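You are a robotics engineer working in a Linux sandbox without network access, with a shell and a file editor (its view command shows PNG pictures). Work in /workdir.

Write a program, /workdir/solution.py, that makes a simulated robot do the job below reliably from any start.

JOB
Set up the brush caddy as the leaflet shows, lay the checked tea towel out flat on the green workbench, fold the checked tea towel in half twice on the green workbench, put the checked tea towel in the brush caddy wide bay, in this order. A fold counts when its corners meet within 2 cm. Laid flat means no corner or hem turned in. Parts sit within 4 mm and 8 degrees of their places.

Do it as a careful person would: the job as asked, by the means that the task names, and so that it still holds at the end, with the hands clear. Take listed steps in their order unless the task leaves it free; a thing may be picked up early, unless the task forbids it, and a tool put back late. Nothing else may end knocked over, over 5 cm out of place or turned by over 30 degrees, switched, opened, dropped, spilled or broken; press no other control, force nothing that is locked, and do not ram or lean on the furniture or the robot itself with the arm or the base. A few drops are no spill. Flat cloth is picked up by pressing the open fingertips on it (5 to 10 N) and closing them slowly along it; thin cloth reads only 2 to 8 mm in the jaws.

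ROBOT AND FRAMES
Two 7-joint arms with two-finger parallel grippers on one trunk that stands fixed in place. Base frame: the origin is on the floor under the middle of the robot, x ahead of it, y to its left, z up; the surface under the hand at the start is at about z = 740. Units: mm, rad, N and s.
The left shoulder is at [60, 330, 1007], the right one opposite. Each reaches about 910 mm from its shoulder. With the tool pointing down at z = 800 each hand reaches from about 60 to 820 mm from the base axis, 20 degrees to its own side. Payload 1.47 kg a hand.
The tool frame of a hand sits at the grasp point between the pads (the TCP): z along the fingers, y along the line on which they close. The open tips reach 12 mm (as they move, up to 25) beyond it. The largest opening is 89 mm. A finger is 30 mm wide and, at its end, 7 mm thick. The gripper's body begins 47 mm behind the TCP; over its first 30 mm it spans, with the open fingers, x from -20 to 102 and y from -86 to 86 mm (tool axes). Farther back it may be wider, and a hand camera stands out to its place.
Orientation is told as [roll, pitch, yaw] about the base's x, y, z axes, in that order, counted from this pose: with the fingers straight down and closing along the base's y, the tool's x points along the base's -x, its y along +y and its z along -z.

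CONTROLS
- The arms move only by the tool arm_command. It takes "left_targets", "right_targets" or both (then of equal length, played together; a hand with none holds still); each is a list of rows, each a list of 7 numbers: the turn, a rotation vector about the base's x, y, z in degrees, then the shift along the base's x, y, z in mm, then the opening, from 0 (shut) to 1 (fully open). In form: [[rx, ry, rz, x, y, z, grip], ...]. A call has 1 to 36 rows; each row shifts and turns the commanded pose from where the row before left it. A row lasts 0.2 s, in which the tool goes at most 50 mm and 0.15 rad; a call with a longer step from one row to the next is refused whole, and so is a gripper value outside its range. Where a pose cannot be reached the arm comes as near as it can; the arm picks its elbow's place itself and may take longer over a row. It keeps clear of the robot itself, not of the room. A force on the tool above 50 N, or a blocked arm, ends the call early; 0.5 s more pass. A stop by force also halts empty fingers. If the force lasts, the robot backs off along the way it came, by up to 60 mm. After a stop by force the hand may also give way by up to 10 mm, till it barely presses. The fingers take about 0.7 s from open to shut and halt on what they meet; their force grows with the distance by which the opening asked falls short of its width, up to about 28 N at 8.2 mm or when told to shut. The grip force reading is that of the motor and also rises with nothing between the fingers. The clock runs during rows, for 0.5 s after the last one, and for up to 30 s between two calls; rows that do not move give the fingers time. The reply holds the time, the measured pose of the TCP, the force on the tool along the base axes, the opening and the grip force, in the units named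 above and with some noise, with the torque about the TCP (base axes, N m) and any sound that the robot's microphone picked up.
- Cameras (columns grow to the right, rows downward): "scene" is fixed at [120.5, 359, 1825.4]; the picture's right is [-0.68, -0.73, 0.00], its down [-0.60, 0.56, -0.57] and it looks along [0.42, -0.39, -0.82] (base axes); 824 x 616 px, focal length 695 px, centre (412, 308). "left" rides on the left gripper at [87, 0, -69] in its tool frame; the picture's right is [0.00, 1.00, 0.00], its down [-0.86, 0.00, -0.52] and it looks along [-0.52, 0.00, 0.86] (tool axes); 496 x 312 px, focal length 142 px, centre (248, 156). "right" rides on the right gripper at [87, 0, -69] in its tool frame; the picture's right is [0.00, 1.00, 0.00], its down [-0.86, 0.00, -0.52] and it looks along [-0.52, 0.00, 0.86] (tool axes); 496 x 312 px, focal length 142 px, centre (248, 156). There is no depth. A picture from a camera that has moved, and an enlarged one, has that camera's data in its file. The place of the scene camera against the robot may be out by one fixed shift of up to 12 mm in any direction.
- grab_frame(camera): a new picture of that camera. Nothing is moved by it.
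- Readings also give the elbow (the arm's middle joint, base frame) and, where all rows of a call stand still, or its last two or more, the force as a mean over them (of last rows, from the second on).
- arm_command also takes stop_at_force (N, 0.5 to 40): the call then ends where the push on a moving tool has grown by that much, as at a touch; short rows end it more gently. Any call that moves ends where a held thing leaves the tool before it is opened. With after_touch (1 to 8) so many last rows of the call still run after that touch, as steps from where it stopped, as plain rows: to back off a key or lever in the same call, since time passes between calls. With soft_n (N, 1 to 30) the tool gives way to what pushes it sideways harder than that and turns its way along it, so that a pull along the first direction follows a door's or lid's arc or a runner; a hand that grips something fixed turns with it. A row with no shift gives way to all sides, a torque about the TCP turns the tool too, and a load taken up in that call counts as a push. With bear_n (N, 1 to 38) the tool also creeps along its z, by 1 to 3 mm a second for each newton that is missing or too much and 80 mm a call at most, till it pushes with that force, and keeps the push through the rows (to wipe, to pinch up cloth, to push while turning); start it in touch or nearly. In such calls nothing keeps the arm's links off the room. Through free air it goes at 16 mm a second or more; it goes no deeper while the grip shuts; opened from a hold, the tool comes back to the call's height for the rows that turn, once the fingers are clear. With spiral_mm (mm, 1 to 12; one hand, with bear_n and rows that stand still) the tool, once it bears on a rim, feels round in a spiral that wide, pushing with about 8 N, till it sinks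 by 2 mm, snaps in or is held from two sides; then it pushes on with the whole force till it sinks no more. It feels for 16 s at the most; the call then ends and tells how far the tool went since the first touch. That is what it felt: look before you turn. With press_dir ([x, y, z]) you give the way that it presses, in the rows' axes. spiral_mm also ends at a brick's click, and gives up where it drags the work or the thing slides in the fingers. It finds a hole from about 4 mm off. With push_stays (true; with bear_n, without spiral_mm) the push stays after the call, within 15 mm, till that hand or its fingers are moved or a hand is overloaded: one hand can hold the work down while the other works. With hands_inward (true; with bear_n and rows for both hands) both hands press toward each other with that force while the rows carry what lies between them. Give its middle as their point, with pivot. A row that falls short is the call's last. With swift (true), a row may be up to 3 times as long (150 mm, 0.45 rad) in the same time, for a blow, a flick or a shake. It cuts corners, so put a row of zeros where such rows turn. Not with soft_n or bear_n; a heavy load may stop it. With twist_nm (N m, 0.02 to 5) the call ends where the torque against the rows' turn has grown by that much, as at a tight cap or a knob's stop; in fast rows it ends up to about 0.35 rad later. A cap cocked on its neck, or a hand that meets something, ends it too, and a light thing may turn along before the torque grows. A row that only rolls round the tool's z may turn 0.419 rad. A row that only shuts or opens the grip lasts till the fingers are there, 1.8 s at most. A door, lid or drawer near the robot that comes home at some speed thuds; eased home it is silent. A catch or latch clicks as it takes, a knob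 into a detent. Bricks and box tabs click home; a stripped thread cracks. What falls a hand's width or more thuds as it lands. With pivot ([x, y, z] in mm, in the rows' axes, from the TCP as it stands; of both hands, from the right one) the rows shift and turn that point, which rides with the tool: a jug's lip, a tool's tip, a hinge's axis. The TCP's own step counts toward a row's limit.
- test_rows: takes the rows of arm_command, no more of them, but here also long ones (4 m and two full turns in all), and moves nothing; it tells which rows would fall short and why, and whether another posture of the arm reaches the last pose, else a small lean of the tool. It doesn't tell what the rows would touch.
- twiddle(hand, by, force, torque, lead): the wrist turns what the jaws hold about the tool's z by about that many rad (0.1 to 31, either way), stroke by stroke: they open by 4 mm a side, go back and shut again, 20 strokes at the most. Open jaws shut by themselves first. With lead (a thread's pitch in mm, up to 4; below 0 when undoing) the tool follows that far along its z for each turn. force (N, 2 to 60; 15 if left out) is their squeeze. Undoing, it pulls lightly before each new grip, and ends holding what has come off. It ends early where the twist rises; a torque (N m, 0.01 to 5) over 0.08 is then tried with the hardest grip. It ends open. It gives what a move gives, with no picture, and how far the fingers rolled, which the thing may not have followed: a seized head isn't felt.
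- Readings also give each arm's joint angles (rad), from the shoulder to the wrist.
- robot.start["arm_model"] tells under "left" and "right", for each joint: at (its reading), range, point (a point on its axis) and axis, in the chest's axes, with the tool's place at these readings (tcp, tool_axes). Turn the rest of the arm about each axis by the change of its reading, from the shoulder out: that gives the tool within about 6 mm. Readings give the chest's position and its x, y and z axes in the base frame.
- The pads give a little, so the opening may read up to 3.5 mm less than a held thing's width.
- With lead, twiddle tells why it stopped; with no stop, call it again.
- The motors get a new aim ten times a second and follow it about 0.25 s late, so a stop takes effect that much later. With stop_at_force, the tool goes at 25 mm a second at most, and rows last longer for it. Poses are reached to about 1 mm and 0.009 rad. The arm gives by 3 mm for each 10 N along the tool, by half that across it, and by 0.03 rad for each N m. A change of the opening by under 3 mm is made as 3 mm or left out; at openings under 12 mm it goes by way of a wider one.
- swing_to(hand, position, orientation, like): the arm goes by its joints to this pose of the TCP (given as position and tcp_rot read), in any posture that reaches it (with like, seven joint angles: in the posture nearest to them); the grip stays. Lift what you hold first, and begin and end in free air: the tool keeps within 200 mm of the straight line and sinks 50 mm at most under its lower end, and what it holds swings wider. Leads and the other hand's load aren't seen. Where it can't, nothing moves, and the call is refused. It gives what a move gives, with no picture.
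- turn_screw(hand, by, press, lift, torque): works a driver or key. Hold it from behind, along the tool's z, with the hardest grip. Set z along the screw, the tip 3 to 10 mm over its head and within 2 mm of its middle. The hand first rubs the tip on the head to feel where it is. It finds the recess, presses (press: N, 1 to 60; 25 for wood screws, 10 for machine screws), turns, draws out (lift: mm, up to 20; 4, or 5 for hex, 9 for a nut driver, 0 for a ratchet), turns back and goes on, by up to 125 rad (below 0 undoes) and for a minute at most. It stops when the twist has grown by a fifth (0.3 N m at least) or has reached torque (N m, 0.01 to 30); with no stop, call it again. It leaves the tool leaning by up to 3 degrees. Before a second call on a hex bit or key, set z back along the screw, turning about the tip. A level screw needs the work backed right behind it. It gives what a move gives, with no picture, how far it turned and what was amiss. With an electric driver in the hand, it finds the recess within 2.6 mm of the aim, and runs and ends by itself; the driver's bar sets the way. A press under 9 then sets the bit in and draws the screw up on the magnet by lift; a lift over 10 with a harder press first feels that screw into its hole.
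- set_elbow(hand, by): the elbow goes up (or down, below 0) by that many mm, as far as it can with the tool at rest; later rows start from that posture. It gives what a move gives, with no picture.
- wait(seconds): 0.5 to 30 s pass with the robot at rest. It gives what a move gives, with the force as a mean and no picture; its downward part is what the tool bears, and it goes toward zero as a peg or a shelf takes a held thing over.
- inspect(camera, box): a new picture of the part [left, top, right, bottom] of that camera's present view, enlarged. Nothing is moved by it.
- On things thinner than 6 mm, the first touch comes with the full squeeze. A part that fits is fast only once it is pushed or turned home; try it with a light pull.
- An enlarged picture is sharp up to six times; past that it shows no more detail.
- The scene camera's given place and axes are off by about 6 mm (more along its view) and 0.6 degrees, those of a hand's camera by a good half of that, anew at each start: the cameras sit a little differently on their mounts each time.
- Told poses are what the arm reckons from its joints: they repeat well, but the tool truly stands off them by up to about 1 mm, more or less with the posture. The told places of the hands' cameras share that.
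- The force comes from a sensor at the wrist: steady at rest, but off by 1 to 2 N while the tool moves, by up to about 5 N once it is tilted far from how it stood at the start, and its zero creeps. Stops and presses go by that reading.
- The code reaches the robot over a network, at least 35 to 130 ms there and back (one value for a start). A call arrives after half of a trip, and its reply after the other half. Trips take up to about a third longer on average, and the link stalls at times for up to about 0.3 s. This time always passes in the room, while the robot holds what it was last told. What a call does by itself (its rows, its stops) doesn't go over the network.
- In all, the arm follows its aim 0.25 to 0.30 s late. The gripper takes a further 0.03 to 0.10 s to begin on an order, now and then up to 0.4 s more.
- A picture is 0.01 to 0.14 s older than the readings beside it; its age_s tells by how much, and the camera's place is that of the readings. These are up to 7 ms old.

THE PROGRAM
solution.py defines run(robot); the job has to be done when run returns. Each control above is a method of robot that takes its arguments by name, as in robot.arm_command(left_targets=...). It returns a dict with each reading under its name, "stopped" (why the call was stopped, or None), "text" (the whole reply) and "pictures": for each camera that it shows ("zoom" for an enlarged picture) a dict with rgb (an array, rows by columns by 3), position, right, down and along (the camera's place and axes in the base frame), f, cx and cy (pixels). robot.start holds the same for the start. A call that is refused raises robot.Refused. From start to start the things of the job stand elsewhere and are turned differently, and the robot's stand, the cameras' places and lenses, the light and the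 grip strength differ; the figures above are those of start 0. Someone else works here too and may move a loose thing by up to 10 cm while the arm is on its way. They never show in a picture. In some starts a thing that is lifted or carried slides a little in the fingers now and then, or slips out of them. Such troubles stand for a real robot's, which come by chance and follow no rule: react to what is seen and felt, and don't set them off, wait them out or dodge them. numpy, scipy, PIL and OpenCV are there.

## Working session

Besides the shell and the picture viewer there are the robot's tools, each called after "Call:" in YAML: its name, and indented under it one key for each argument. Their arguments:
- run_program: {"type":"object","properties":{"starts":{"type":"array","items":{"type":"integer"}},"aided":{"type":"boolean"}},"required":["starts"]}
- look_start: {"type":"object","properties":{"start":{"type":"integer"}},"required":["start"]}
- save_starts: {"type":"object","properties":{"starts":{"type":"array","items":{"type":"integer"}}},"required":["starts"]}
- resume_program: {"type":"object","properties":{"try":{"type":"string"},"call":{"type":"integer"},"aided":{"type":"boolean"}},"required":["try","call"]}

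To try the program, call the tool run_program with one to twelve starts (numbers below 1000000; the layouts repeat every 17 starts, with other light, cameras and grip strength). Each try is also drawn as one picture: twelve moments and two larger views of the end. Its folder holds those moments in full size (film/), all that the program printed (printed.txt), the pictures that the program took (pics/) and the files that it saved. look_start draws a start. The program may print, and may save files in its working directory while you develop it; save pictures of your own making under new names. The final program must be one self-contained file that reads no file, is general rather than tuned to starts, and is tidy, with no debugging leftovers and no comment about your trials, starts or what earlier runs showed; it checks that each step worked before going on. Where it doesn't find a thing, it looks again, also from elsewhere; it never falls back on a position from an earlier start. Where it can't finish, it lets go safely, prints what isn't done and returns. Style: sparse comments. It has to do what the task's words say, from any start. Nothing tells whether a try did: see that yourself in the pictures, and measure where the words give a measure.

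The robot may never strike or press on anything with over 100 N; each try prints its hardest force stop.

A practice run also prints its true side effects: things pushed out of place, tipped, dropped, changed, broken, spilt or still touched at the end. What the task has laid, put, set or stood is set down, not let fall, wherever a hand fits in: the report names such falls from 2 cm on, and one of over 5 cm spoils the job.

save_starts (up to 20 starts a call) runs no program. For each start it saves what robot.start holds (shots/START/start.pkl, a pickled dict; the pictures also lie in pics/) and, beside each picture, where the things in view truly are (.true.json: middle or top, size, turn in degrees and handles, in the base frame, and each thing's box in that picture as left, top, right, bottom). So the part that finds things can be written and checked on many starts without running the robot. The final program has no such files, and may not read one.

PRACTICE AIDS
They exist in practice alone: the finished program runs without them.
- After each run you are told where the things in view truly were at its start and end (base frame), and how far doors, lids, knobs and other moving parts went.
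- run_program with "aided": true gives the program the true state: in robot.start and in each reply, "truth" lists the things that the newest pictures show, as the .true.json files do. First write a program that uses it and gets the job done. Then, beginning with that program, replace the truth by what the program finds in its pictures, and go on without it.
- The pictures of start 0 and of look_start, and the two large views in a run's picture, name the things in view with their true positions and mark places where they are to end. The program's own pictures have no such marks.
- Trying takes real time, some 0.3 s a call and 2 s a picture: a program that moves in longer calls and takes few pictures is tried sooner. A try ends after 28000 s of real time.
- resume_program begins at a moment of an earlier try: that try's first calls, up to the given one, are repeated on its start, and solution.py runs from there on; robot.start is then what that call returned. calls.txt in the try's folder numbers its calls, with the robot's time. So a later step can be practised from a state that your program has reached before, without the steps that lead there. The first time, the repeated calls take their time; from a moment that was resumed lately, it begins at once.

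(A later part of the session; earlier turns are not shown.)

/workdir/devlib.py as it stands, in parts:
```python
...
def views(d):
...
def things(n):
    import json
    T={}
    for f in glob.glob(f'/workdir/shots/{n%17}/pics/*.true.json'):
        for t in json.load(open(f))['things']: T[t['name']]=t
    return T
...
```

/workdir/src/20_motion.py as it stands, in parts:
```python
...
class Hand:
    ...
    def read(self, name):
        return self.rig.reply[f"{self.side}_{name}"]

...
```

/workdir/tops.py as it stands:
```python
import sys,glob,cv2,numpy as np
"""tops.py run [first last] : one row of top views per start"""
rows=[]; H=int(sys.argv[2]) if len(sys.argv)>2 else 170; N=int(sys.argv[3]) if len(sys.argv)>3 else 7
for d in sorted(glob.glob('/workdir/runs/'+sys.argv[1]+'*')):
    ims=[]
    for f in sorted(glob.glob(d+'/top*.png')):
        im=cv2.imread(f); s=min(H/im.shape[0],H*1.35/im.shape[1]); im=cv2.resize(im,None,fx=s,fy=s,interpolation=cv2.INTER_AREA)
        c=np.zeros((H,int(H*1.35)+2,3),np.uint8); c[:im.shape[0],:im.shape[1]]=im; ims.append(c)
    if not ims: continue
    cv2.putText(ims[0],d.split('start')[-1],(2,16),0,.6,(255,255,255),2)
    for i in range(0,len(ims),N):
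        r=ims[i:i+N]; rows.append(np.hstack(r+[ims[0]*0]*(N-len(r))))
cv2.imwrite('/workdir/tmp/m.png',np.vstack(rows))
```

View /workdir/start0/pics/000_scene.png

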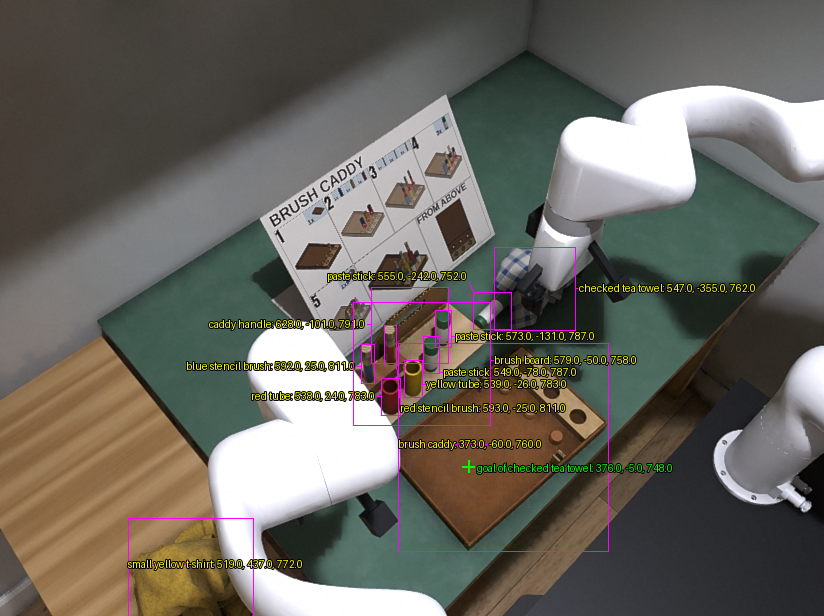

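```bash
cd /workdir; python3 - <<'E'
import devlib,json
T=devlib.things(0)
for k in T:
    if 'towel' in k or 'caddy' == k[-5:] or 'board' in k or 'bench' in k or 'leaf' in k: print(json.dumps(T[k])[:900])
import numpy as np
for n in range(17):
    T=devlib.things(n); b=T['green workbench']['top']; c=T['brush caddy']; d=T['brush board']; t=T.get('checked tea towel')
    print(n,'front',round(b[0]-395),'left',round(b[1]+595),'wall',round(b[1]-595),'caddy',np.round(c['centre'][:2]),c['yaw'],'board',np.round(d['centre'][:2]),d['yaw'],'towel',t and np.round(t['centre'][:2]))
print(open('exp/leaf.json').read())
E
cat runs/044*/log.txt | cut -c1-200; ls runs | tail -30
```

```text
{"name": "brush caddy", "centre": [373.0, -60.0, 760.0], "size": [310.0, 200.0, 40.0], "yaw": -93.0, "tilt": 0, "foot_top_z": [740.0, 780.0], "box": [19, 42, 195, 142]}
{"name": "checked tea towel", "centre": [547.0, -355.0, 762.0], "corners": [[506.0, -242.0, 741.0], [536.0, -460.0, 741.0], [577.0, -448.0, 743.0], [596.0, -291.0, 749.0]], "top_z": 803.0, "own_corners": [[506.0, -242.0, 741.0], [490.0, -346.0, 741.0], [536.0, -460.0, 741.0], [560.0, -295.0, 748.0]], "lies_open": 0.2, "box": [15, 139, 88, 182]}
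{"name": "green workbench", "top": [648.0, -298.0, 740.0], "size": [1190.0, 790.0], "yaw": -90.0}
{"name": "brush board", "centre": [579.0, -50.0, 758.0], "size": [300.0, 125.0, 36.0], "yaw": -89.0, "tilt": 0, "foot_top_z": [740.0, 776.0], "box": [103, 147, 208, 180]}
0 front 253 left 297 wall -893 caddy [373. -60.] -93.0 board [579. -50.] -89.0 towel [ 547. -355.]
1 front 203 left 247 wall -943 caddy [334. -55.] -93.0 board [ 533. -108.] -90.0 towel [ 369. -456.]
2 front 203 left 247 wall -943 caddy [332. -84.] -94.0 board [533. -76.] -88.0 towel [ 397. -476.]
3 front 203 left 247 wall -943 caddy [ 335. -114.] -89.0 board [533. -86.] -93.0 towel [ 395. -482.]
4 front 253 left 347 wall -843 caddy [385. -44.] -87.0 board [592.   3.] -91.0 towel [ 530. -431.]
5 front 253 left 147 wall -1043 caddy [ 374. -221.] -86.0 board [ 582. -222.] -89.0 towel [ 465. -587.]
6 front 203 left 247 wall -943 caddy [ 344. -123.] -94.0 board [ 544. -133.] -87.0 towel [ 468. -423.]
7 front 253 left 297 wall -893 caddy [ 371. -101.] -92.0 board [583. -41.] -88.0 towel [ 437. -359.]
8 front 253 left 297 wall -893 caddy [382. -82.] -86.0 board [583. -58.] -90.0 towel [ 468. -439.]
9 front 203 left 247 wall -943 caddy [355. -79.] -90.0 board [536. -74.] -91.0 towel [ 446. -494.]
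10 front 203 left 197 wall -993 caddy [ 330. -152.] -88.0 board [ 533. -158.] -90.0 towel [ 475. -541.]
11 front 253 left 297 wall -893 caddy [ 396. -109.] -88.0 board [586. -51.] -89.0 towel [ 485. -482.]
12 front 203 left 347 wall -843 caddy [326.  20.] -90.0 board [525. -22.] -89.0 towel [ 430. -387.]
13 front 303 left 247 wall -943 caddy [ 430. -126.] 87.0 board [ 633. -108.] -90.0 towel [ 566. -444.]
14 front 303 left 197 wall -993 caddy [ 431. -206.] -87.0 board [ 642. -146.] -91.0 towel [ 594. -505.]
BACK 623.0
   . 265.9 rt83 r 5 [374.1, -520.4, 1123.3] y180 l13 j3 0.1 F [0.5, 0.4, 0.4] g 88.8 0.1  stops so far: 1, the hardest at 50 N
TOWEL [[430, -500, 755], [430, -496, 747], [434, -491, 745], [429, -482, 762]] 0.25 766.0 [9.0, 7.0, 20.0, 19.0]
273.0 [354.8, -425.5]
   . 267.6 rt86 r 2 [374.5, -520.8, 1123.7] y180 l0 j3 0.2 F [0.5, 0.1, 0.5] g 88.8 0.0  stops so far: 1, the hardest at 50 N
   . 270.6 rt88 r 12 [304.6, -425.2, 865.6] y-89 l3 j3 -0.0 F [0.4, 0.3, 0.6] g 88.8 0.1  stops so far: 1, the hardest at 50 N
   . 271.7 rt90 r 2 [304.7, -425.5, 786.2] y-89 l3 j3 -0.0 F [1.0, -0.3, 0.5] g 76.1 0.0  stops so far: 1, the hardest at 50 N
   . 273.7 rt94 r 1 [305.0, -425.8, 759.2] y-89 l3 j3 -0.1 F [0.8, 0.5, 2.3] g 76.1 0.3 {'stop_at_force': 2.5} stops so far: 1, the hardest at 50 N | stopped in row 1 (right hand): the force on the to
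   . 278.4 rt116 r 17 [336.9, -426.7, 768.2] y-90 l3 j3 -0.0 F [-3.2, -0.8, 13.9] g 8.9 27.8 {'bear_n': 12, 'press_dir': [0, 0, -1]} stops so far: 1, the hardest at 50 N
SCOOP 8.9 [336.9, -426.7, 768.2]
TOWEL [[433, -501, 755], [432, -496, 748], [435, -491, 745], [434, -481, 762]] 0.2 782.0 [9.0, 7.0, 20.0, 21.0]
   . 281.6 rt133 r 12 [456.2, -485.6, 895.4] y-89 l3 j3 -0.1 F [0.2, 0.5, 0.3] g 5.5 21.4  stops so far: 1, the hardest at 50 N
held 5.5
TOWEL [[467, -556, 766], [461, -553, 769], [459, -551, 764], [482, -533, 771]] 0.08 909.0 [7.0, 6.0, 30.0, 28.0]
   . 288.1 rt157 r 11 [326.8, -486.5, 778.1] y-89 l3 j3 -0.2 F [0.6, -0.1, 0.7] g 5.5 21.0  stops so far: 1, the hardest at 50 N
   . 289.3 rt162 r 1 [326.7, -486.4, 773.7] y-89 l3 j3 -0.2 F [0.0, 0.0, 1.9] g 5.5 21.4 {'stop_at_force': 2.5} stops so far: 1, the hardest at 50 N | stopped in row 1 (right hand): the force on the t
   . 291.9 rt169 r 10 [292.9, -487.1, 773.2] y-90 l3 j3 -0.2 F [0.5, 0.2, 0.2] g 80.4 0.1 {'bear_n': 4, 'press_dir': [0, 0, -1]} stops so far: 1, the hardest at 50 N
   . 293.2 rt170 r 3 [293.0, -486.8, 872.9] y-90 l3 j3 -0.2 F [0.2, 0.4, 0.2] g 80.4 0.0  stops so far: 1, the hardest at 50 N
   . 294.4 rt171 r 2 [293.0, -486.5, 940.0] y-90 l0 j3 -0.1 F [0.5, -0.2, 0.2] g 88.3 0.1  stops so far: 1, the hardest at 50 N
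   . 297.6 rt173 r 13 [257.7, -486.8, 912.4] y-180 l13 j3 0.0 F [0.2, 0.2, 0.4] g 88.3 0.0  stops so far: 1, the hardest at 50 N
TOWEL [[429, -554, 751], [428, -550, 747], [427, -549, 745], [432, -528, 759]] 0.23 774.0 [6.0, 2.0, 26.0, 27.0]
028_start13
028_start3
028_start5
029_start51
029_start52
029_start53
029_start55
029_start56
029_start59
029_start60
029_start61
029_start62
029_start63
029_start65
029_start67
030_start9
031_start9
032_start9
033_start9
034_start9
035_start9
036_start9
037_start9
038_start9
039_start9
040_start9
041_start9
042_start9
043_start9
044_start9Traceback (most recent call last):
  File "<stdin>", line 7, in <module>
KeyError: 'brush board'
```

```bash
cd /workdir; cat src/30_seen.py; sed -n 1,175p src/35_things.py
```

```text
# ---------------------------------------------------------------- colours and searching

COLOURS = ("blue", "yellow", "red", "green", "pale", "brown", "bench", "wood", "busy")


def chroma(rgb):
    """Greenness and blueness, which hardly change with the light."""
    r, g, b = np.moveaxis(np.log(rgb + 6), -1, 0)
    return g - (r + b) / 2, b - r


def bench_cast(views):
    green, blue = chroma(np.concatenate([view.smooth[::4, ::4] for view in views]))
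    bench = (green > 0.6 * np.percentile(green, 75)) & (blue > -0.5)
    return np.array([np.median(green[bench]), np.median(blue[bench])])


def colours(view):
    """How much each pixel looks like each of COLOURS; they are judged against the colour of the bench."""
    if "colours" not in view.maps:
        g, b = (channel - cast for channel, cast in zip(chroma(view.smooth), view.lens.cast))
        warm = expit((-g - 0.08) / 0.02) * expit((g + 0.3) / 0.03)
        lush = expit((g - 0.12 * b - 0.085) / 0.02)
        grey = view.smooth.mean(-1)
        busy = cv2.blur(np.abs(grey - cv2.blur(grey, (5, 5))), (5, 5)) / view.level.mean(-1)
        view.maps["colours"] = np.float32(np.dstack([
            expit((b - 2 * g - 0.45) / 0.08),
            expit((g + 0.02) / 0.04) * expit((-b - 1.05) / 0.1),
            expit((-g - 0.33) / 0.035) * expit((-b - 0.9) / 0.1),
            lush * expit((b + 0.85) / 0.08),
            warm * expit((b + 0.88) / 0.05) * expit(-b / 0.08),
            warm * expit((-b - 0.82) / 0.05),
            (1 - lush) * expit((g + 0.085) / 0.015) * expit((0.6 - np.abs(b)) / 0.08),
            warm * expit((-b - 0.1) / 0.08),
            np.minimum(busy / 0.12, 1)]))
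    return view.maps["colours"]


class Space:
    """Level sections through the room: the colours that several pictures agree on at each point."""
    STEP = 3.0

    def __init__(self, views, low, high):
        self.views, self.low, self.levels = views, np.array(low, float), {}
        self.xy = np.stack(np.meshgrid(*(np.arange(a, b, self.STEP) for a, b in zip(low, high)), indexing="ij"), -1)
        self.allowed = np.ones(self.xy.shape[:2], bool)

    def within(self, allowed):
        space = copy.copy(self)
        space.allowed = self.allowed & allowed
        return space

    def level(self, z):
        z = round(z / 4) * 4
        if z not in self.levels:
            points = np.dstack([self.xy, np.full(self.xy.shape[:2], z)])
            total, count = np.zeros(points.shape[:2] + (len(COLOURS),), np.float32), np.zeros(points.shape[:2])
            for view in self.views:
                pixels = view.project(points)
                seen = view.inside(pixels)
                total[seen] += lookup(colours(view), pixels[seen])
                count += seen
            self.levels[z] = np.moveaxis(total / np.float32(np.maximum(count, 1.2))[..., None], -1, 0).copy()
        return self.levels[z]

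    def match(self, groups, yaws, count=1, apart=20.0):
        """The best places (score, x, y, yaw) for groups of samples (colour, points); "not " turns a colour round."""
        shape = np.array(self.xy.shape[:2])
        best, best_yaw = np.zeros(shape, np.float32), np.zeros(shape)
        for yaw in yaws:
            score = np.float32(self.allowed)
            for colour, points in groups:
                total = np.zeros(shape, np.float32)
                for point in np.asarray(points, float) @ turn(UP, yaw).T:
                    shift = np.round(point[:2] / self.STEP).astype(int)
                    a, b = np.maximum(shift, 0), np.maximum(np.minimum(shape + shift, shape), np.maximum(shift, 0))
                    c, d = a - shift, b - shift
                    section = self.level(point[2])[COLOURS.index(colour.split()[-1])]
                    total[c[0]:d[0], c[1]:d[1]] += section[a[0]:b[0], a[1]:b[1]]
                score *= 1 - total / len(points) if colour.startswith("not ") else total / len(points)
            best_yaw[score > best] = yaw
            best = np.maximum(best, score)
        found = []
        for _ in range(count):
            k = np.unravel_index(best.argmax(), best.shape)
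            found.append((float(best[k]), *self.xy[k], best_yaw[k]))
            best[np.linalg.norm(self.xy - self.xy[k], axis=-1) < apart] = 0
        return found


def grid(us, vs, zs):
    return np.stack(np.meshgrid(us, vs, zs), -1).reshape(-1, 3).astype(float)


def circle(radius, z, n=8):
    return ring(z * UP, radius, n)[0]


# ---------------------------------------------------------------- the things

BENCH = 740.0
TIP = 23.5


def block(centre, half, top, yaw=0.0, radius=0.0, slope=0.0):
    """An obstacle that rises from the bench: a rounded rectangle and its top, which may slope along it."""
    return np.array([centre[0], centre[1], half[0], half[1], *direction(yaw), radius, top, slope])


class Rod:
    """A round part. Its bands are (from, to, colour) along the axis, from the foot."""

    def __init__(self, name, radius, bands, bore=0.0):
        self.name, self.radius, self.bands, self.bore = name, radius, bands, bore
        self.length, self.width = bands[-1][1], 2 * radius
        self.colour = bands[0][2]
        self.centre, self.axis = None, UP

    def placed(self, centre, axis=UP):
        rod = copy.copy(self)
        rod.centre, rod.axis = np.array(centre, float), unit(axis)
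        return rod

    def standing(self, on, foot):
        return self.placed(on.point(foot) + self.length / 2 * UP)

    def moved(self, p, R):
        return self.placed(p + R @ self.centre, R @ self.axis)

    def end(self, sign):
        return self.centre + sign * self.axis * self.length / 2

    @property
    def foot(self):
        return self.end(-1)

    @property
    def head(self):
        return self.end(1)

    @property
    def upright(self):
        return self.axis[2] > 0.9

    def blocks(self):
        half = norm((self.head - self.centre)[:2])
        top = self.centre[2] + abs(self.axis[2]) * self.length / 2 + self.radius * norm(self.axis[:2])
        return [block(self.centre, (half, 0), top, heading(self.axis), self.radius + 1)]

    @property
    def floor(self):
        return self.centre[2] - (self.length / 2 if self.upright else self.radius)

    def frames(self):
        """All the orientations in which it looks the same; their z is its axis."""
        y = np.array([0.0, 1, 0]) if self.upright else unit(np.cross(UP, self.axis))
        x = unit(np.cross(y, self.axis))
        frame = np.array([x, np.cross(self.axis, x), self.axis]).T
        if self.upright:
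            return [frame @ turn(UP, spin) for spin in range(0, 360, 15)]
        frames = [frame, frame @ turn(UP, 180)]
        return frames + [f @ turn([0, 1, 0], 180) for f in frames if self.bore]

    def holds(self):
        """Ways to grip it: a cost and the tool's pose in its frame."""
        ways = []
        if self.upright:
            for pitch in (0, 10, -10, 20, -20, 32, -32, 44):
                for cost, depth in ((0, 16), (1, 10), (4, 4)):
                    ways.append((cost + (pitch / 12) ** 2, pitch, depth + 8 * (self.length > 100), 13))
        else:
            for pitch in (35, 45, 60, 74, 82, 90, 105, 120, -60, -74, -82, -90, -105, -120):
                sin, cos = np.abs(direction(pitch))[::-1]
                ahead = TIP - (self.radius - 2.5 - 15 * cos) / sin
                for depth in np.arange(10, 43 if self.bore else 66, 9):
                    ways.append((abs(depth - 22) / 15 + (abs(pitch) - 35) / 10, pitch, depth + 13 * direction(pitch)[0], ahead))
        return [(cost, (self.length / 2 - depth) * UP - ahead * tool(0, pitch)[:, 2], tool(0, pitch))
                for cost, pitch, depth, ahead in ways]

    def hull(self):
        rings = np.vstack([circle(self.radius, z) for z in np.linspace(-0.5, 0.5, 7) * self.length])
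        return self.centre + rings @ self.frames()[0].T

    def facing(self, view):
        """Directions across the axis, toward the camera and sideways, and the half angle of the side in view."""
        offset = view.eye - self.centre
        offset = offset - self.axis * (offset @ self.axis)
        toward = unit(offset + 1e-3 * view.axes[:, 0])
        return toward, np.cross(self.axis, toward), np.degrees(np.arccos(self.radius / max(norm(offset), self.radius + 0.1)))

    def contours(self, view, hidden, like):
        """What shows of its outline, bands and ends, but for the lengths hidden at its foot and head."""
        toward, side, half = self.facing(view)
        low, high = hidden[0], self.length - hidden[1]
        parts = []
        for sign in (-1, 1):
            edge = self.foot + self.radius * (turn(self.axis, sign * half) @ toward)
            parts.append(line(edge + (low + 2) * self.axis, edge + (high - 2) * self.axis, 12))
        for height in [band[0] for band in self.bands] + [self.length]:
            if low <= height <= high:
                parts.append(arc(self.foot + height * self.axis, toward, side, self.radius, -65, 65, 10))
        for sign, covered in ((1, hidden[1]), (-1, hidden[0])):
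            if not covered and sign * unit(view.eye - like.end(sign)) @ like.axis > 0.35:
                end = self.end(sign)
                parts.append(arc(end, toward, side, self.radius, 80, 280, 16))
                if self.bore:
                    parts.append(arc(end, toward, sign * side, self.bore, 0, 360, 24, -1))
        return joined(*parts)

    def likeness(self, views, hidden=(0, 0)):
        """How well the colours on it agree with the pictures, from 0 to 1."""
        sums = {}
        for view in views:
            toward, side, half = self.facing(view)
            for low, high, colour in self.bands:
                low, high = max(low, hidden[0]) + 3, min(high, self.length - hidden[1]) - 3
                if colour is None or high <= low:
                    continue
                normals = np.array([turn(self.axis, angle) @ toward for angle in (-35, 0, 35)]).repeat(6, 0)
                points = self.foot + np.tile(np.linspace(low, high, 6), 3)[:, None] * self.axis + self.radius * normals
                if high > self.length - 4:
                    rim = arc(self.head, toward, side, (self.radius + self.bore) / 2, 0, 360, 8)[0]
                    points, normals = np.vstack([points, rim]), np.vstack([normals, np.tile(self.axis, (8, 1))])
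                rays, pixels = view.eye - points, view.project(points)
                weights = np.maximum((rays * normals).sum(1) / np.linalg.norm(rays, axis=1) - 0.1, 0) * view.inside(pixels)
                values = lookup(colours(view), pixels)[:, COLOURS.index(colour)]
                sums[colour] = sums.get(colour, 0) + np.array([values @ weights, weights.sum()])
        shares = [total / weight for total, weight in sums.values() if weight > 0.5]
        return float(min(shares, default=0))

    def fitted(self, views, reach=5.0, tilt=3.0, sink=4.0, hidden=(0, 0)):
        """The rod moved to where the pictures show it, and how sure that is."""
        u = unit(np.cross(UP, self.axis)) if not self.upright else np.array([1.0, 0, 0])
        v = np.cross(self.axis, u)

        def rod(x):
            return self.placed(x[:3], self.axis + np.radians(x[3]) * u + np.radians(x[4]) * v)

        def contours(x, view):
            return rod(x).contours(view, hidden, self)

        views = [view for view in views if view.inside(view.project(np.array([self.foot, self.centre, self.head]))).any()]
        if not views:
            return self, 0.0
        guess = slide(views, contours, np.r_[self.centre, 0, 0], reach)
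        x, share = refine(views, contours, guess, [4, 4, sink, tilt if self.upright else 8, tilt])
        return rod(x), share * rod(x).likeness(views, hidden)

    def candidates(self, space, count):
        """Where it may stand or lie."""
        floor, r, half = BENCH + 5, self.radius, self.length / 2
        shown = [band for band in self.bands if band[2] == self.colour][-1]
        groups = [(self.colour, grid(0, 0, floor + np.linspace(max(shown[0], 0.4 * shown[1]), shown[1] - 12, 4))),
                  ("not " + self.colour, circle(r + 9, floor + shown[1]))]
        if self.bands[-1][2] == self.colour:
            groups.append((self.colour, circle((r + self.bore) / 2, floor + self.length)))
        else:
            groups.append((self.bands[-1][2], circle(r / 2, floor + self.length)))
        rods = [self.placed([x, y, floor + half]) for score, x, y, _ in space.match(groups, [0], count + 2) if score > 0.08]
        z = BENCH + r + 3
        groups = [(colour, grid(np.linspace(low + 4, high - 4, 4) - half, [-r / 2, r / 2], z))
                  for low, high, colour in self.bands if colour]
        groups.append(("not " + self.colour, np.vstack([grid(np.linspace(-half, half, 4), [-r - 7, r + 7], z),
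                                                        grid([-half - 9, half + 9], [-r / 2, r / 2], z)])))
        for score, x, y, yaw in space.match(groups, range(0, 180 if self.bore else 360, 10), count + 1):
            if score > 0.15:
                rods.append(self.placed([x, y, z - 1], at(direction(yaw), 0)))
        return rods


TUBES = [Rod(f"{colour} tube", 15, ((0, 75, colour),), bore=12) for colour in ("blue", "yellow", "red")]
BRUSHES = [Rod(f"{colour} brush", 8.3, ((0, 90, colour), (90, 114, None), (114, 130, "wood")))
           for colour in ("blue", "yellow", "red")]
```

```bash
cd /workdir; sed -n 175,310p src/35_things.py; cat src/40_vantage.py; cat exp/leaf.json; sed -n 1,60p src/50_grasp.py
```

```text
           for colour in ("blue", "yellow", "red")]
STICK = Rod("paste stick", 12.5, ((0, 12, "green"), (12, 58, "pale"), (58, 82, "green")))


class Flat:
    """A thing that stands level, given by a point, a yaw and a rise above its usual height."""
    SLOPE = 0.0

    def __init__(self, x, y, yaw, rise=0.0):
        self.xy, self.yaw, self.rise = np.array([x, y], float), float(yaw), float(rise)

    def point(self, local):
        return np.asarray(local, float) @ turn(UP, self.yaw).T + at(self.xy, BENCH + self.rise)

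    def covers(self, points, margin=0.0):
        u, v, du, dv, _ = self.SOLID[0]
        return np.all(np.abs((points[..., :2] - self.xy) @ turn(UP, self.yaw)[:2, :2] - (u, v)) < (du + margin, dv + margin), -1)

    def carry(self, contours):
        points, tangents, signs = contours
        return self.point(points), tangents @ turn(UP, self.yaw).T, signs

    def blocks(self):
        return [block(self.point([u, v, 0]), (du, dv), BENCH + self.rise + top, self.yaw, slope=self.SLOPE)
                for u, v, du, dv, top in self.SOLID]

    def fitted(self, views, reach=5.0, swing=3.0, sink=1.0):
        def contours(x, view):
            return type(self)(*x).carry(self.EDGES)

        x = slide(views, contours, np.r_[self.xy, self.yaw, self.rise], reach)
        x, share = refine(views, contours, x, [4, 4, swing, sink], (reach + 1, 3.0, 1.8, 1.2))
        return type(self)(*x), share

    @classmethod
    def candidates(cls, space, count=1):
        groups = [(colour, points + BENCH * UP) for colour, points in cls.SAMPLES]
        return [(score, cls(x, y, yaw)) for score, x, y, yaw in space.match(groups, cls.YAWS, count)]


def outline(corners, spacing, sign=0):
    corners = np.array(corners, float)
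    return joined(*[line(a, b, int(norm(b - a) / spacing) + 1, sign) for a, b in zip(corners, corners[1:])])


def rectangle(us, vs, z, spacing, sign=0):
    (a, b), (c, d) = sorted(us), sorted(vs)
    return outline([(a, c, z), (b, c, z), (b, d, z), (a, d, z), (a, c, z)], spacing, sign)


class Caddy(Flat):
    """Its x runs from the wide bay to the row of holes; ROW goes from the blue tube to the red one."""
    ROW = (-60, 0, 60)
    BAY, SLOT, PEGS, HOLES = -55.0, 46.0, 76.0, 125.0
    FLOOR, PEG_TOP, RIM = 8.0, 22.0, 30.0
    HOLE_RIMS = joined(*[ring(np.array([125.0, v, 28.0]), 13.9, 24, -1) for v in ROW])
    PEG_RIMS = joined(*[ring(np.array([76.0, v, 22.0]), 9.5, 16, 1) for v in ROW])
    EDGES = joined(HOLE_RIMS, PEG_RIMS, rectangle((104, 150), (-95, 95), 28, 6, 1), rectangle((-155, 155), (-100, 100), 29, 8),
                   *[rectangle(46 + a * np.array([4.4, 7.7]), b * np.array([81.4, 95.6]), 41, 4, 1)
                     for a in (-1, 1) for b in (-1, 1)])
    SOLID = ((0, 0, 155, 100, 8), (0, 98, 155, 2, 31), (0, -98, 155, 2, 31), (153, 0, 2, 100, 31), (-153, 0, 2, 100, 31),
             (125, 0, 26, 96, 28), (76, 0, 11, 72, 22), (46, 89, 8, 7, 42), (46, -89, 8, 7, 42))
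    SAMPLES = (("brown", grid([-135, -80, -25, 30], [-80, 0, 80], 8)),
               ("wood", grid([-148, -50, 50, 148], [-93, 93], 28)),
               ("pale", grid([109, 143], [-85, -30, 30, 85], 28)),
               ("not wood", np.vstack([grid([-140, -50, 50, 140], [-110, 110], 28), grid([-165, 165], [-80, 0, 80], 28)])))
    YAWS = range(0, 360, 4)


class Board(Flat):
    EDGES = outline([(150, -62.5, 6), (150, 62.5, 6), (-150, 62.5, 6), (-150, -62.5, 6), (150, -62.5, 6)], 8)
    SOLID = ((0, 0, 150, 63, 6), (-75, 14, 74, 17, 36), (-75, -40, 60, 10, 16), (52, 48, 97, 10, 16))
    SAMPLES = (("wood", grid(np.linspace(-143, 143, 9), -56, 6)), ("wood", grid([-143, 143], [-40, -20], 6)),
               ("not bench", grid([-140, -100, -50, -10], 14, 36)), ("bench", grid(np.linspace(-140, 140, 9), -69, 6)),
               ("bench", grid([-157, 157], [-55, -35, -15], 6)))
    YAWS = range(-130, -49, 2)


class Leaflet(Flat):
    """Given by the middle of its lower edge; it leans back along its x."""
    EDGES = outline([(135, 210, 265), (0, 210, 1), (0, -210, 1), (135, -210, 265)], 10)
    SOLID = ((97, 0, 98, 211, 194),)
    SLOPE = 265 / 135
    SAMPLES = (("pale", np.vstack([grid(6, np.linspace(-200, 200, 9), 12), grid(35, [-200, 200], 68)])),
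               ("bench", grid(-9, np.linspace(-200, 200, 9), 0)),
               ("not pale", np.vstack([grid(6, [-220, 220], 12), grid(20, [-220, 220], 40)])))
    YAWS = range(-40, 41, 2)


class Handle(Flat):
    """Given by the middle of its lower edge, which runs along its x."""
    name, width, upright, axis = "handle", 6.0, True, UP
    EDGES = joined(*[outline([(-95, v, 20), (-95, v, 50), (-50, v, 90), (50, v, 90), (95, v, 50), (95, v, 20)], 6) for v in (-3, 3)],
                   line(np.array([-50.0, -3, 90]), np.array([-50.0, 3, 90]), 3),
                   line(np.array([50.0, -3, 90]), np.array([50.0, 3, 90]), 3))
    SOLID = ((0, 0, 95, 4, 55), (0, 0, 88, 4, 72), (0, 0, 70, 4, 90))
    SAMPLES = (("busy", grid(np.linspace(-47, 47, 9), 0, 95)), ("busy", grid(np.linspace(-30, 30, 5), 0, 57)),
               ("wood", grid([-85, -60, 60, 85], 0, [25, 50])), ("wood", grid(np.linspace(-45, 45, 5), 0, 90)),
               ("not busy", grid([-70, -60, 60, 70], 0, 95)))
    YAWS = range(0, 180, 3)

    @property
    def centre(self):
        return self.point([0, 0, 0])

    @property
    def floor(self):
        return self.centre[2]

    def frames(self):
        return [turn(UP, self.yaw + spin) for spin in (0, 180)]

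    def holds(self):
        return [(abs(u) / 30 + (pitch / 12) ** 2, np.array([u, 0, 90 - 6.0]) - (TIP - 6) * tool(0, pitch)[:, 2], tool(0, pitch))
                for pitch in (0, 10, -10, 20, -20) for u in (0, 30, -30)]

    def hull(self):
        return self.point(np.vstack([grid(np.linspace(-95, 95, 17), [-3, 3], [0, 50]), grid([-50, 50], [-3, 3], 90)]))

    def standing(self, on, foot):
        return Handle(*on.point(foot)[:2], on.yaw + 90, foot[2])

    def moved(self, p, R):
        x, y, z = p + R @ self.centre
        return Handle(x, y, heading(R @ at(direction(self.yaw), 0)), z - BENCH)


HANDLE = Handle(0, 0, 0)


# ---------------------------------------------------------------- taking pictures

CAMERA_AXES = np.array([[0.0, 1, 0], [-0.857, 0, -0.515], [-0.515, 0, 0.857]])
CRUISE = BENCH + 225


def zoom(hand, points, margin=25.0):
    """An enlarged picture that holds the points."""
    whole = hand.rig.robot.start["pictures"][hand.side]
    size = np.array(whole["rgb"].shape[1::-1])
    local = ((np.array(points) - hand.p) @ hand.R - CAMERA) @ CAMERA_AXES.T
    depth = np.maximum(local[:, 2:], 30)
    pixels, room = size / 2 + whole["f"] * local[:, :2] / depth, margin * whole["f"] / depth
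    low, high = (pixels - room).min(0), (pixels + room).max(0)
    box = size * np.clip(((high - low) / size).max(), 0.2, 1)
    corner = np.clip((low + high - box) / 2, 0, size - box)
    return hand.picture([*corner, *(corner + box)])


def panorama(hand):
    """Four pictures that cover what the fingers leave free."""
    return [hand.picture([u, v, u + 149, v + 94]) for u in (100, 247) for v in (0, 90)]


def eye_at(eye, R):
    return np.asarray(eye, float) - R @ CAMERA, R


def look_down(hand, target, distance, yaw, slant=0):
    """Takes the camera over the target, slanted as little from the given slant as its reach needs."""
    axis = at(-perp(direction(hand.bearing(target))), 0)
    for angle in sorted(range(-30, 55, 6), key=lambda a: abs(a - slant)):
        lean = turn(axis, angle)
        p, R = eye_at(target + lean @ UP * distance, lean @ tool(yaw, -10))
        p[2] = max(p[2], CRUISE)
        if hand.reaches(p, R):
            return hand.travel(p, R)
    raise Failed("the camera cannot get there")


def calibrate(hand, caddy, far_views):
    """Learns how the camera sits from pictures of the caddy's holes and pegs; returns the caddy."""
    lens, rims = hand.lens, joined(Caddy.HOLE_RIMS, Caddy.PEG_RIMS)
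    target, views, marks = caddy.point([95, 0, 25]), [], []
    for off, slant in ((90, 0), (180, 0), (180, 24), (270, 0)):
        look_down(hand, target, 260, hand.bearing(target) + off, slant)
        views.append(zoom(hand, caddy.point(grid([45, 150], [-90, 90], 25)), 8))
        x = slide(views[-1:], lambda x, view: Caddy(*x).carry(rims), np.r_[caddy.xy, caddy.yaw], 14)
        marks.append(views[-1].project(Caddy(*x).point(rims[0])))

    def contours(x, view):
        lens.error = x[4:]
        return Caddy(*x[:4]).carry(rims)

    def misses(x):
        shapes = [contours(x, view)[0] for view in views]
        return np.r_[np.ravel([view.project(points) - mark for view, points, mark in zip(views, shapes, marks)]) / 15,
                     (x - guess) / spread]

    guess = np.r_[caddy.xy, caddy.yaw, 0, lens.error]
    spread = np.r_[20, 20, 5, 1, [0.006] * 3, [3.5] * 3]
    x, _ = refine(views, contours, least_squares(misses, guess, x_scale=spread).x, spread, (3, 3, 2, 1.2))
    x, _ = refine(views + far_views, contours, x, spread, (4, 3, 2, 1.2))
    x, share = refine(views, contours, x, spread / 1000, (1.2,))
    log("CAL", hand.side, x[:4], np.degrees(x[4:7]) * 10, x[7:], share)  # DEV
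    lens.error = x[4:] if share > 0.6 else guess[4:]
    if share <= 0.6:
        raise Failed("the caddy is not where it was seen")
    return Caddy(*x[:4])


{"1": [786, -314, -92], "2": [734, -432, -90], "3": [761, -262, -80], "5": [825, -377, -98], "8": [815, -318, -78], "10": [745, -431, -82], "12": [786, -226, -90], "14": [873, -297, -102], "15": [754, -270, -102]}# ---------------------------------------------------------------- planning grasps

SPARE = 12.0
HOVER = 48.0


def gripper_parts(opening):
    """Points on the two fingers, on the body and wrist, and on the camera, in the tool frame."""
    half = opening / 2
    profile = np.vstack([[(half, TIP), (half + 7, TIP), (half + 7, 14), (half + 13, 12), (half + 13, 0)],
                         np.linspace((half + 13, -18), (52 + 0.43 * opening, -40 - 0.26 * opening), 6)])
    fingers = [np.array([(x, side * y, z) for x in (-15, -5, 5, 15) for y, z in profile]) for side in (-1, 1)]
    across = np.linspace(-53, 53, 10)
    body = np.vstack([grid(np.linspace(-28, 28, 6), across, -47), grid([-31, 31], across, -59),
                      grid([-38, 38], across, np.arange(-71, -140, -13)), *[circle(50, z, 20) for z in range(-150, -250, -16)]])
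    camera = np.vstack([grid(np.linspace(38, 102, 7), np.linspace(-25, 25, 5), -55), grid(102, [-25, -12, 0, 12, 25], [-70, -85])])
    return *fingers, body, camera


def gripper(opening):
    return np.vstack(gripper_parts(opening))


def close_view(hand, points, margin=25.0):
    """An enlarged picture that holds the points, less what the gripper itself hides."""
    *fingers, body, _ = gripper_parts(hand.opening)
    own = [finger[finger[:, 2] > -35] for finger in fingers] + [body[body[:, 2] > -60]]
    return zoom(hand, points, margin).without([hand.p + part @ hand.R.T for part in own])


def clearance(points, blocks):
    """The least distance between a set of points and the blocks."""
    offset = points[..., None, :2] - blocks[:, :2]
    ahead = offset[..., 0] * blocks[:, 4] + offset[..., 1] * blocks[:, 5]
    along = np.abs(ahead) - blocks[:, 2]
    across = np.abs(offset[..., 1] * blocks[:, 4] - offset[..., 0] * blocks[:, 5]) - blocks[:, 3]
    flat = np.hypot(np.maximum(along, 0), np.maximum(across, 0)) + np.minimum(np.maximum(along, across), 0) - blocks[:, 6]
    over = (points[..., None, 2] - blocks[:, 7] - ahead * blocks[:, 8]) / np.hypot(1, blocks[:, 8])
    gaps = np.where((flat > 0) & (over > 0), np.hypot(flat, over), np.maximum(flat, over))
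    return gaps.min((-1, -2), initial=100)


def posed(points, poses):
    return np.array([p + points @ R.T for p, R in poses])


def stances(thing, hold, blocks, picking=False):
    """The poses with which the open gripper can have a hold on a thing, each with a cost, the roomiest first."""
    poses = [(thing.centre + frame @ hold[1], frame @ hold[2]) for frame in thing.frames()]
    points = posed(gripper(thing.width + SPARE), poses)
    near = np.linalg.norm(blocks[:, :2] - thing.centre[:2], axis=1) < 260 + blocks[:, 2:4].max(1)
    gaps = clearance(points, blocks[near & (blocks[:, 7] > max(thing.floor + 1, points[..., 2].min() - 11))])
    eyes = posed(CAMERA[None], poses) + HOVER * UP
    sights = clearance(eyes + (thing.centre + (thing.centre[2] - thing.floor) / 2 * UP - eyes) * np.linspace(0.2, 0.9, 12)[:, None],
                       blocks[near]) if picking else np.full(len(poses), 100)
    found = [(max(0, 11 - gap) ** 2 / 8 + 4 * (sight < 3), pose)
             for gap, sight, pose, low in zip(gaps, sights, poses, points[..., 2].min(1))
             if gap > 2 and low > thing.floor + 2 and pose[1][2, 2] < (-0.68 if thing.upright else -0.5)]
    return sorted(found, key=lambda stance: stance[0])
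```

```bash
cd /workdir; python3 tops.py 023 200 8; grep -v '^   \.' runs/023_start9/log.txt | cut -c1-150
```

```text
BACK 623.0
TOWEL [[427, -380, 741], [399, -489, 741], [426, -610, 741], [469, -442, 744]] 0.21 797.0 [113.0, 124.0, 173.0, 75.0]
PINCH right [435.1, -590.8] -118.53 0 2.9 768.0
TOWEL [[469, -710, 750], [414, -533, 741], [374, -291, 743], [359, -575, 741]] 0.39 780.0 [186.0, 245.0, 284.0, 174.0]
KITE [371.4, -293.6] [464.7, -714.8] 431.38 [476.6, -639.7]
PINCH right [476.6, -639.7] 106.9 0 3.6 766.8
PINCH left [380.3, -320.2] 108.37 -3 4.3 765.6
SPAN 373.95
AIR [391.6, -299.6, 1033.1] [392.9, -673.8, 1039.6] 4.1 3.6
TOWEL [[381, -734, 1000], [394, -527, 869], [393, -279, 1011], [394, -521, 866]] 0.12 1033.0 [245.0, 286.0, 282.0, 252.0]
TOWEL [[554, -693, 748], [448, -509, 748], [512, -278, 829], [438, -506, 741]] 0.32 843.0 [212.0, 253.0, 255.0, 220.0]
PINCH right [460.1, -498.5] -157.05 0 7.9 767.5
SPAN 237.31
AIR [402.7, -300.6, 1074.3] [400.9, -538.5, 1071.8] 2.9 2.4
TOWEL [[381, -551, 781], [413, -275, 829], [397, -288, 1048], [385, -570, 1043]] 0.12 1073.0 [282.0, 220.0, 282.0, 263.0]
ROOM 260.0
TOWEL [[322, -575, 741], [385, -285, 751], [538, -283, 777], [545, -570, 741]] 0.68 784.0 [297.0, 155.0, 289.0, 223.0]
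PINCH right [338.4, -561.3] -141.6 0 2.9 766.2
PINCH left [393.0, -307.2] 115.47 -3 0.0 766.2
PINCH left [393.0, -307.2] 115.47 -3 3.6 766.0
SPAN 259.01
AIR [402.9, -297.2, 1068.3] [402.5, -555.1, 1075.5] 3.1 2.9
TOWEL [[394, -573, 1068], [403, -294, 1035], [421, -265, 805], [451, -554, 789]] 0.14 1070.0 [281.0, 233.0, 291.0, 285.0]
ROOM 295.0
TOWEL [[276, -576, 751], [261, -306, 743], [550, -255, 743], [580, -551, 748]] 0.9 757.0 [271.0, 293.0, 298.0, 305.0]
PINCH right [421.7, -550.0] -85.99 0 2.4 766.3
PINCH left [403.9, -296.1] 94.01 0 7.9 766.9
SPAN 271.45
AIR [440.9, -300.0, 933.6] [442.4, -571.4, 938.7] 7.7 2.4
TOWEL [[435, -589, 769], [444, -300, 767], [452, -283, 777], [458, -579, 774]] 0.08 925.0 [289.0, 21.0, 296.0, 26.0]
TOWEL [[432, -586, 741], [433, -295, 746], [423, -278, 748], [435, -574, 752]] 0.5 752.0 [291.0, 20.0, 296.0, 17.0]
PINCH right [352.5, -432.0] 180.0 0 2.4 766.5
AIR [399.9, 20.0, 1060.4] [351.4, -491.7, 943.1] 45.6 2.4
TOWEL [[380, -568, 741], [363, -421, 742], [422, -466, 780], [387, -519, 775]] 0.17 932.0 [148.0, 83.0, 64.0, 60.0]
TOWEL [[339, -555, 741], [362, -420, 742], [425, -447, 745], [432, -458, 766]] 0.32 773.0 [137.0, 69.0, 25.0, 137.0]
```

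View /workdir/tmp/m.png

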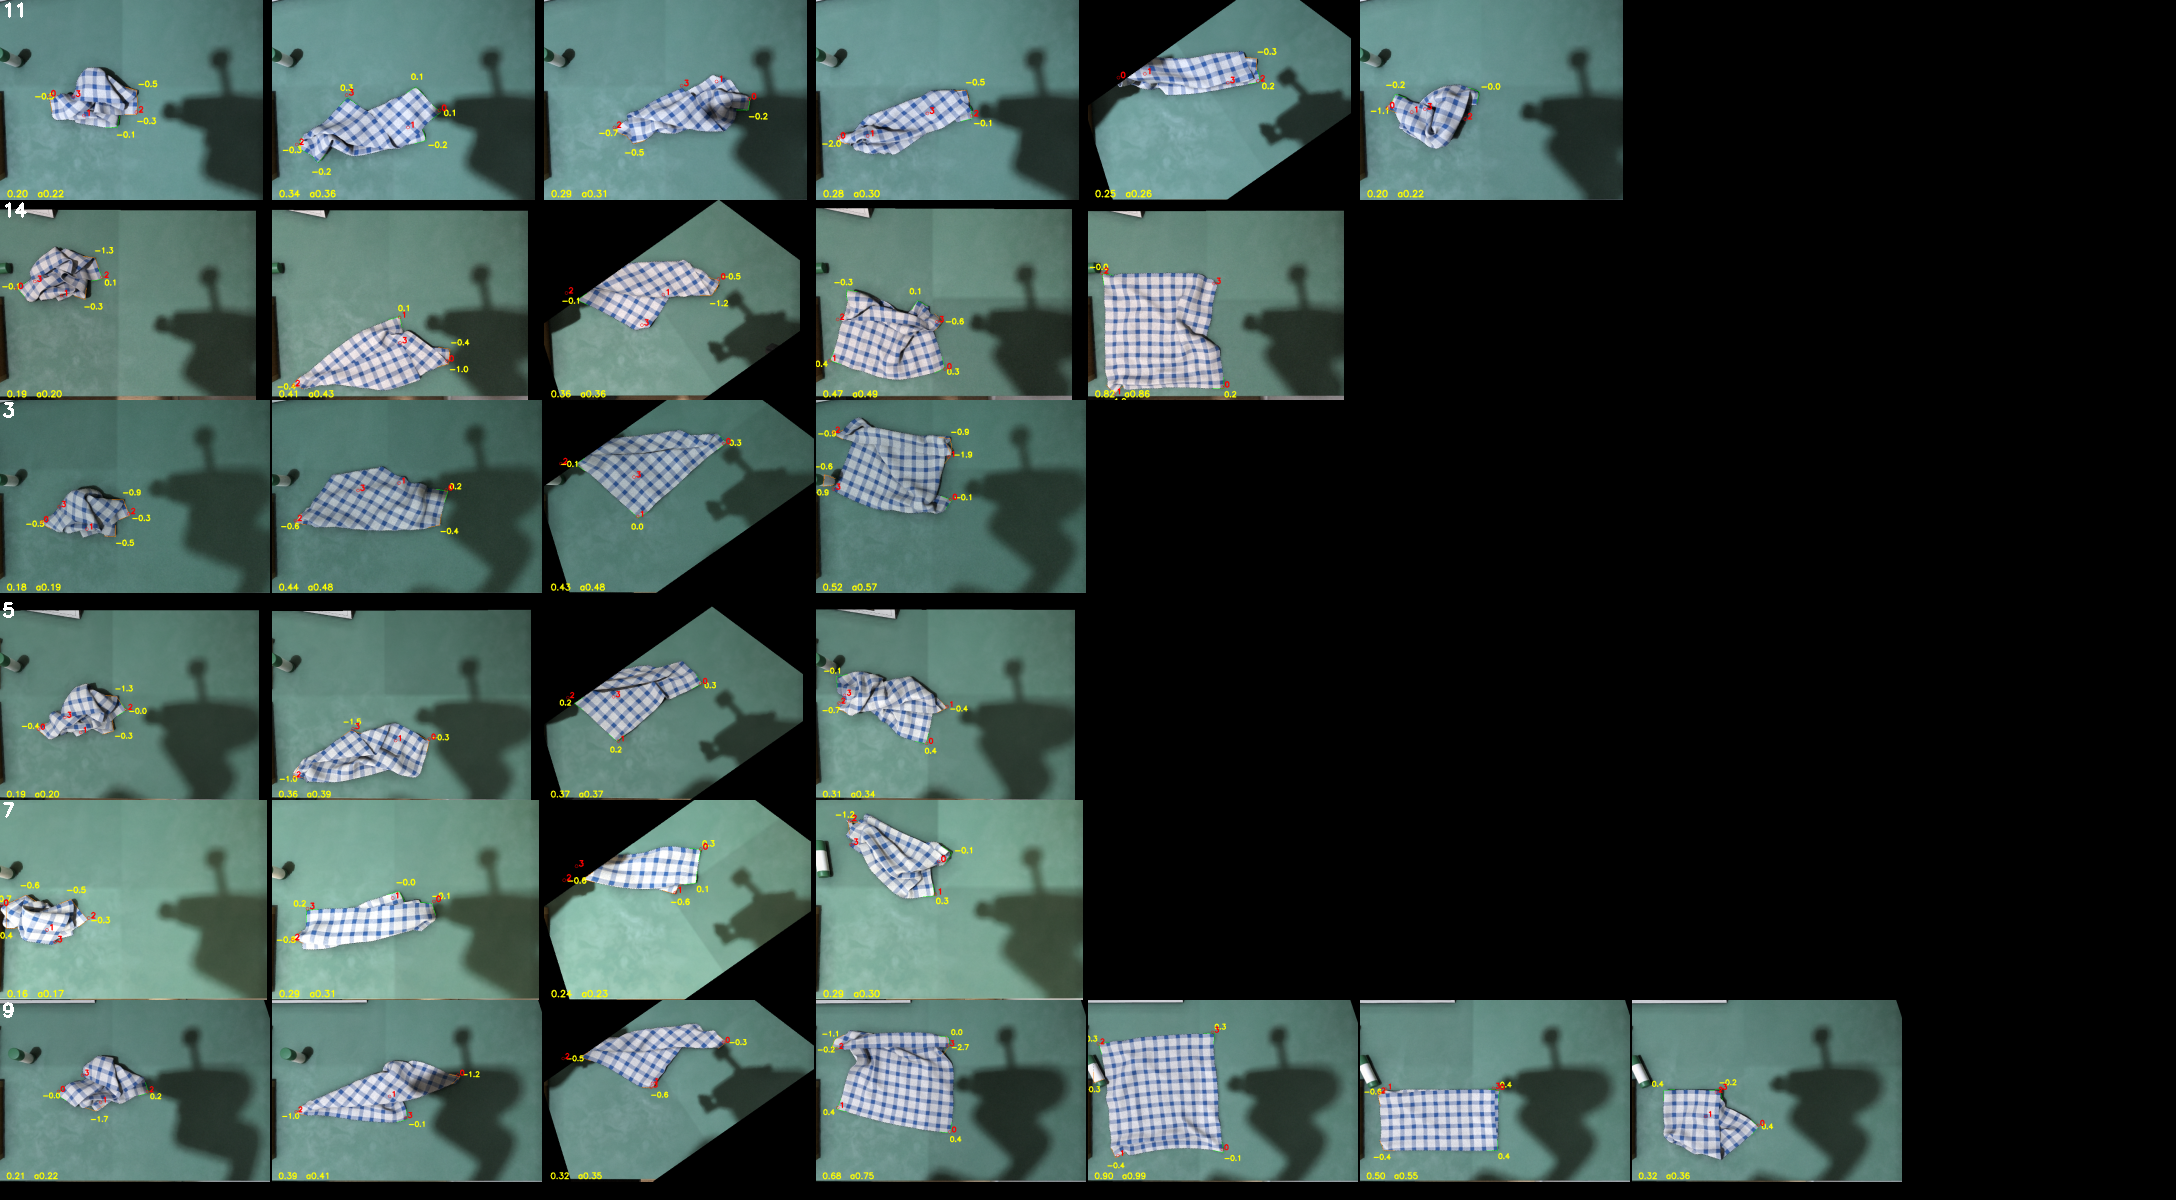

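```bash
cd /workdir; ls runs/029_start56 runs/029_start56/film | head -40; ls runs/029_start56/pics | tail -8; sed -n 60,115p src/50_grasp.py
```

```text
runs/029_start56:
calls.txt
film
film.png
log.txt
notes.pkl
pics
printed.txt
solution.py
views.pkl

runs/029_start56/film:
00_0s.png
01_19s.png
02_51s.png
03_74s.png
04_102s.png
05_122s.png
06_154s.png
07_184s.png
08_234s.png
09_276s.png
10_341s.png
11_364s.png
272_zoom.json
272_zoom.png
276_zoom.json
276_zoom.png
279_zoom.json
279_zoom.png
280_scene.json
280_scene.png


def best_stance(hand, found, rise, blocks):
    """The cheapest of the stances that a hand can take and rise from."""
    def cost(stance):
        p, R = stance[1]
        return (stance[0] + ((norm(p[:2] - hand.chain.shoulder[:2]) - 470) / 170) ** 2
                + (wrap(split_pose(R)[1] - hand.bearing(p) + 180) / 140) ** 2)

    for stance in sorted(found, key=cost):
        p, R = stance[1]
        if abs(wrap(split_pose(R)[1] - hand.bearing(p))) < 12 or norm(p - 250 * R[:, 2] - hand.chain.shoulder) > 760:
            continue
        q = hand.chain.solve(p + rise * UP, R)
        q = hand.chain.solve(p, R) if q is not None else None
        if q is not None and abs(q[5]) > 0.25:
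            joints = hand.chain.forward(q)[2]
            if clearance(np.linspace(joints[3], joints[5], 8), blocks) > 65:
                return cost(stance) + 10 * max(0, 0.7 - q[5]), stance[1]
    return np.inf, None


class Move:
    """Which hand takes a part where, and with what poses."""

    def __init__(self, cost, hand, part, pick, goal, place):
        self.cost, self.hand, self.part, self.pick, self.goal, self.place = cost, hand, part, pick, goal, place

    def carried(self):
        """The part where the hand holds it now."""
        R = self.hand.R @ self.pick[1].T
        return self.part.moved(self.hand.p - R @ self.pick[0], R)

    def load(self):
        """Points on the held part, in the tool frame."""
        return (self.part.hull() - self.pick[0]) @ self.pick[1]


def plan_move(hands, part, goal, depth, blocks):
    """The cheapest way to take a part to a goal that is entered from depth above; None if there is none."""
    best = None
    for hold in sorted(part.holds(), key=lambda hold: hold[0]):
        if best and hold[0] + 1 > best.cost:
            break
        places = stances(goal, hold, blocks)
        picks = places and stances(part, hold, blocks, True)
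        if not picks or best and hold[0] + picks[0][0] + places[0][0] + 1 > best.cost:
            continue
        for hand in hands:
            first, pick = best_stance(hand, picks, HOVER, blocks)
            second, place = best_stance(hand, places if pick else [], max(HOVER, depth + SPARE), blocks)
            if place and (best is None or hold[0] + first + second < best.cost):
                best = Move(hold[0] + first + second, hand, part, pick, goal, place)
    return best
```

```bash
cd /workdir; python3 - <<'E'
import devlib,cv2,numpy as np
V=devlib.views('runs/029_start56')
w=[v for v in V if v['tag']=='wide']
print(len(V),len(w))
ims=[cv2.imread(v['file']) for v in w[:10]]
ims=[cv2.resize(i,(496,312)) for i in ims]
a=cv2.imread('runs/029_start56/pics/280_scene.png')
a=cv2.resize(a[200:520,300:700],(992,794),interpolation=cv2.INTER_CUBIC)
b=np.vstack([np.hstack(ims[0:2]),np.hstack(ims[2:4])])
cv2.imwrite('tmp/m.png',np.hstack([a,np.vstack([b,np.zeros((170,992,3),np.uint8)])]))
E
```

```text
54 13
```

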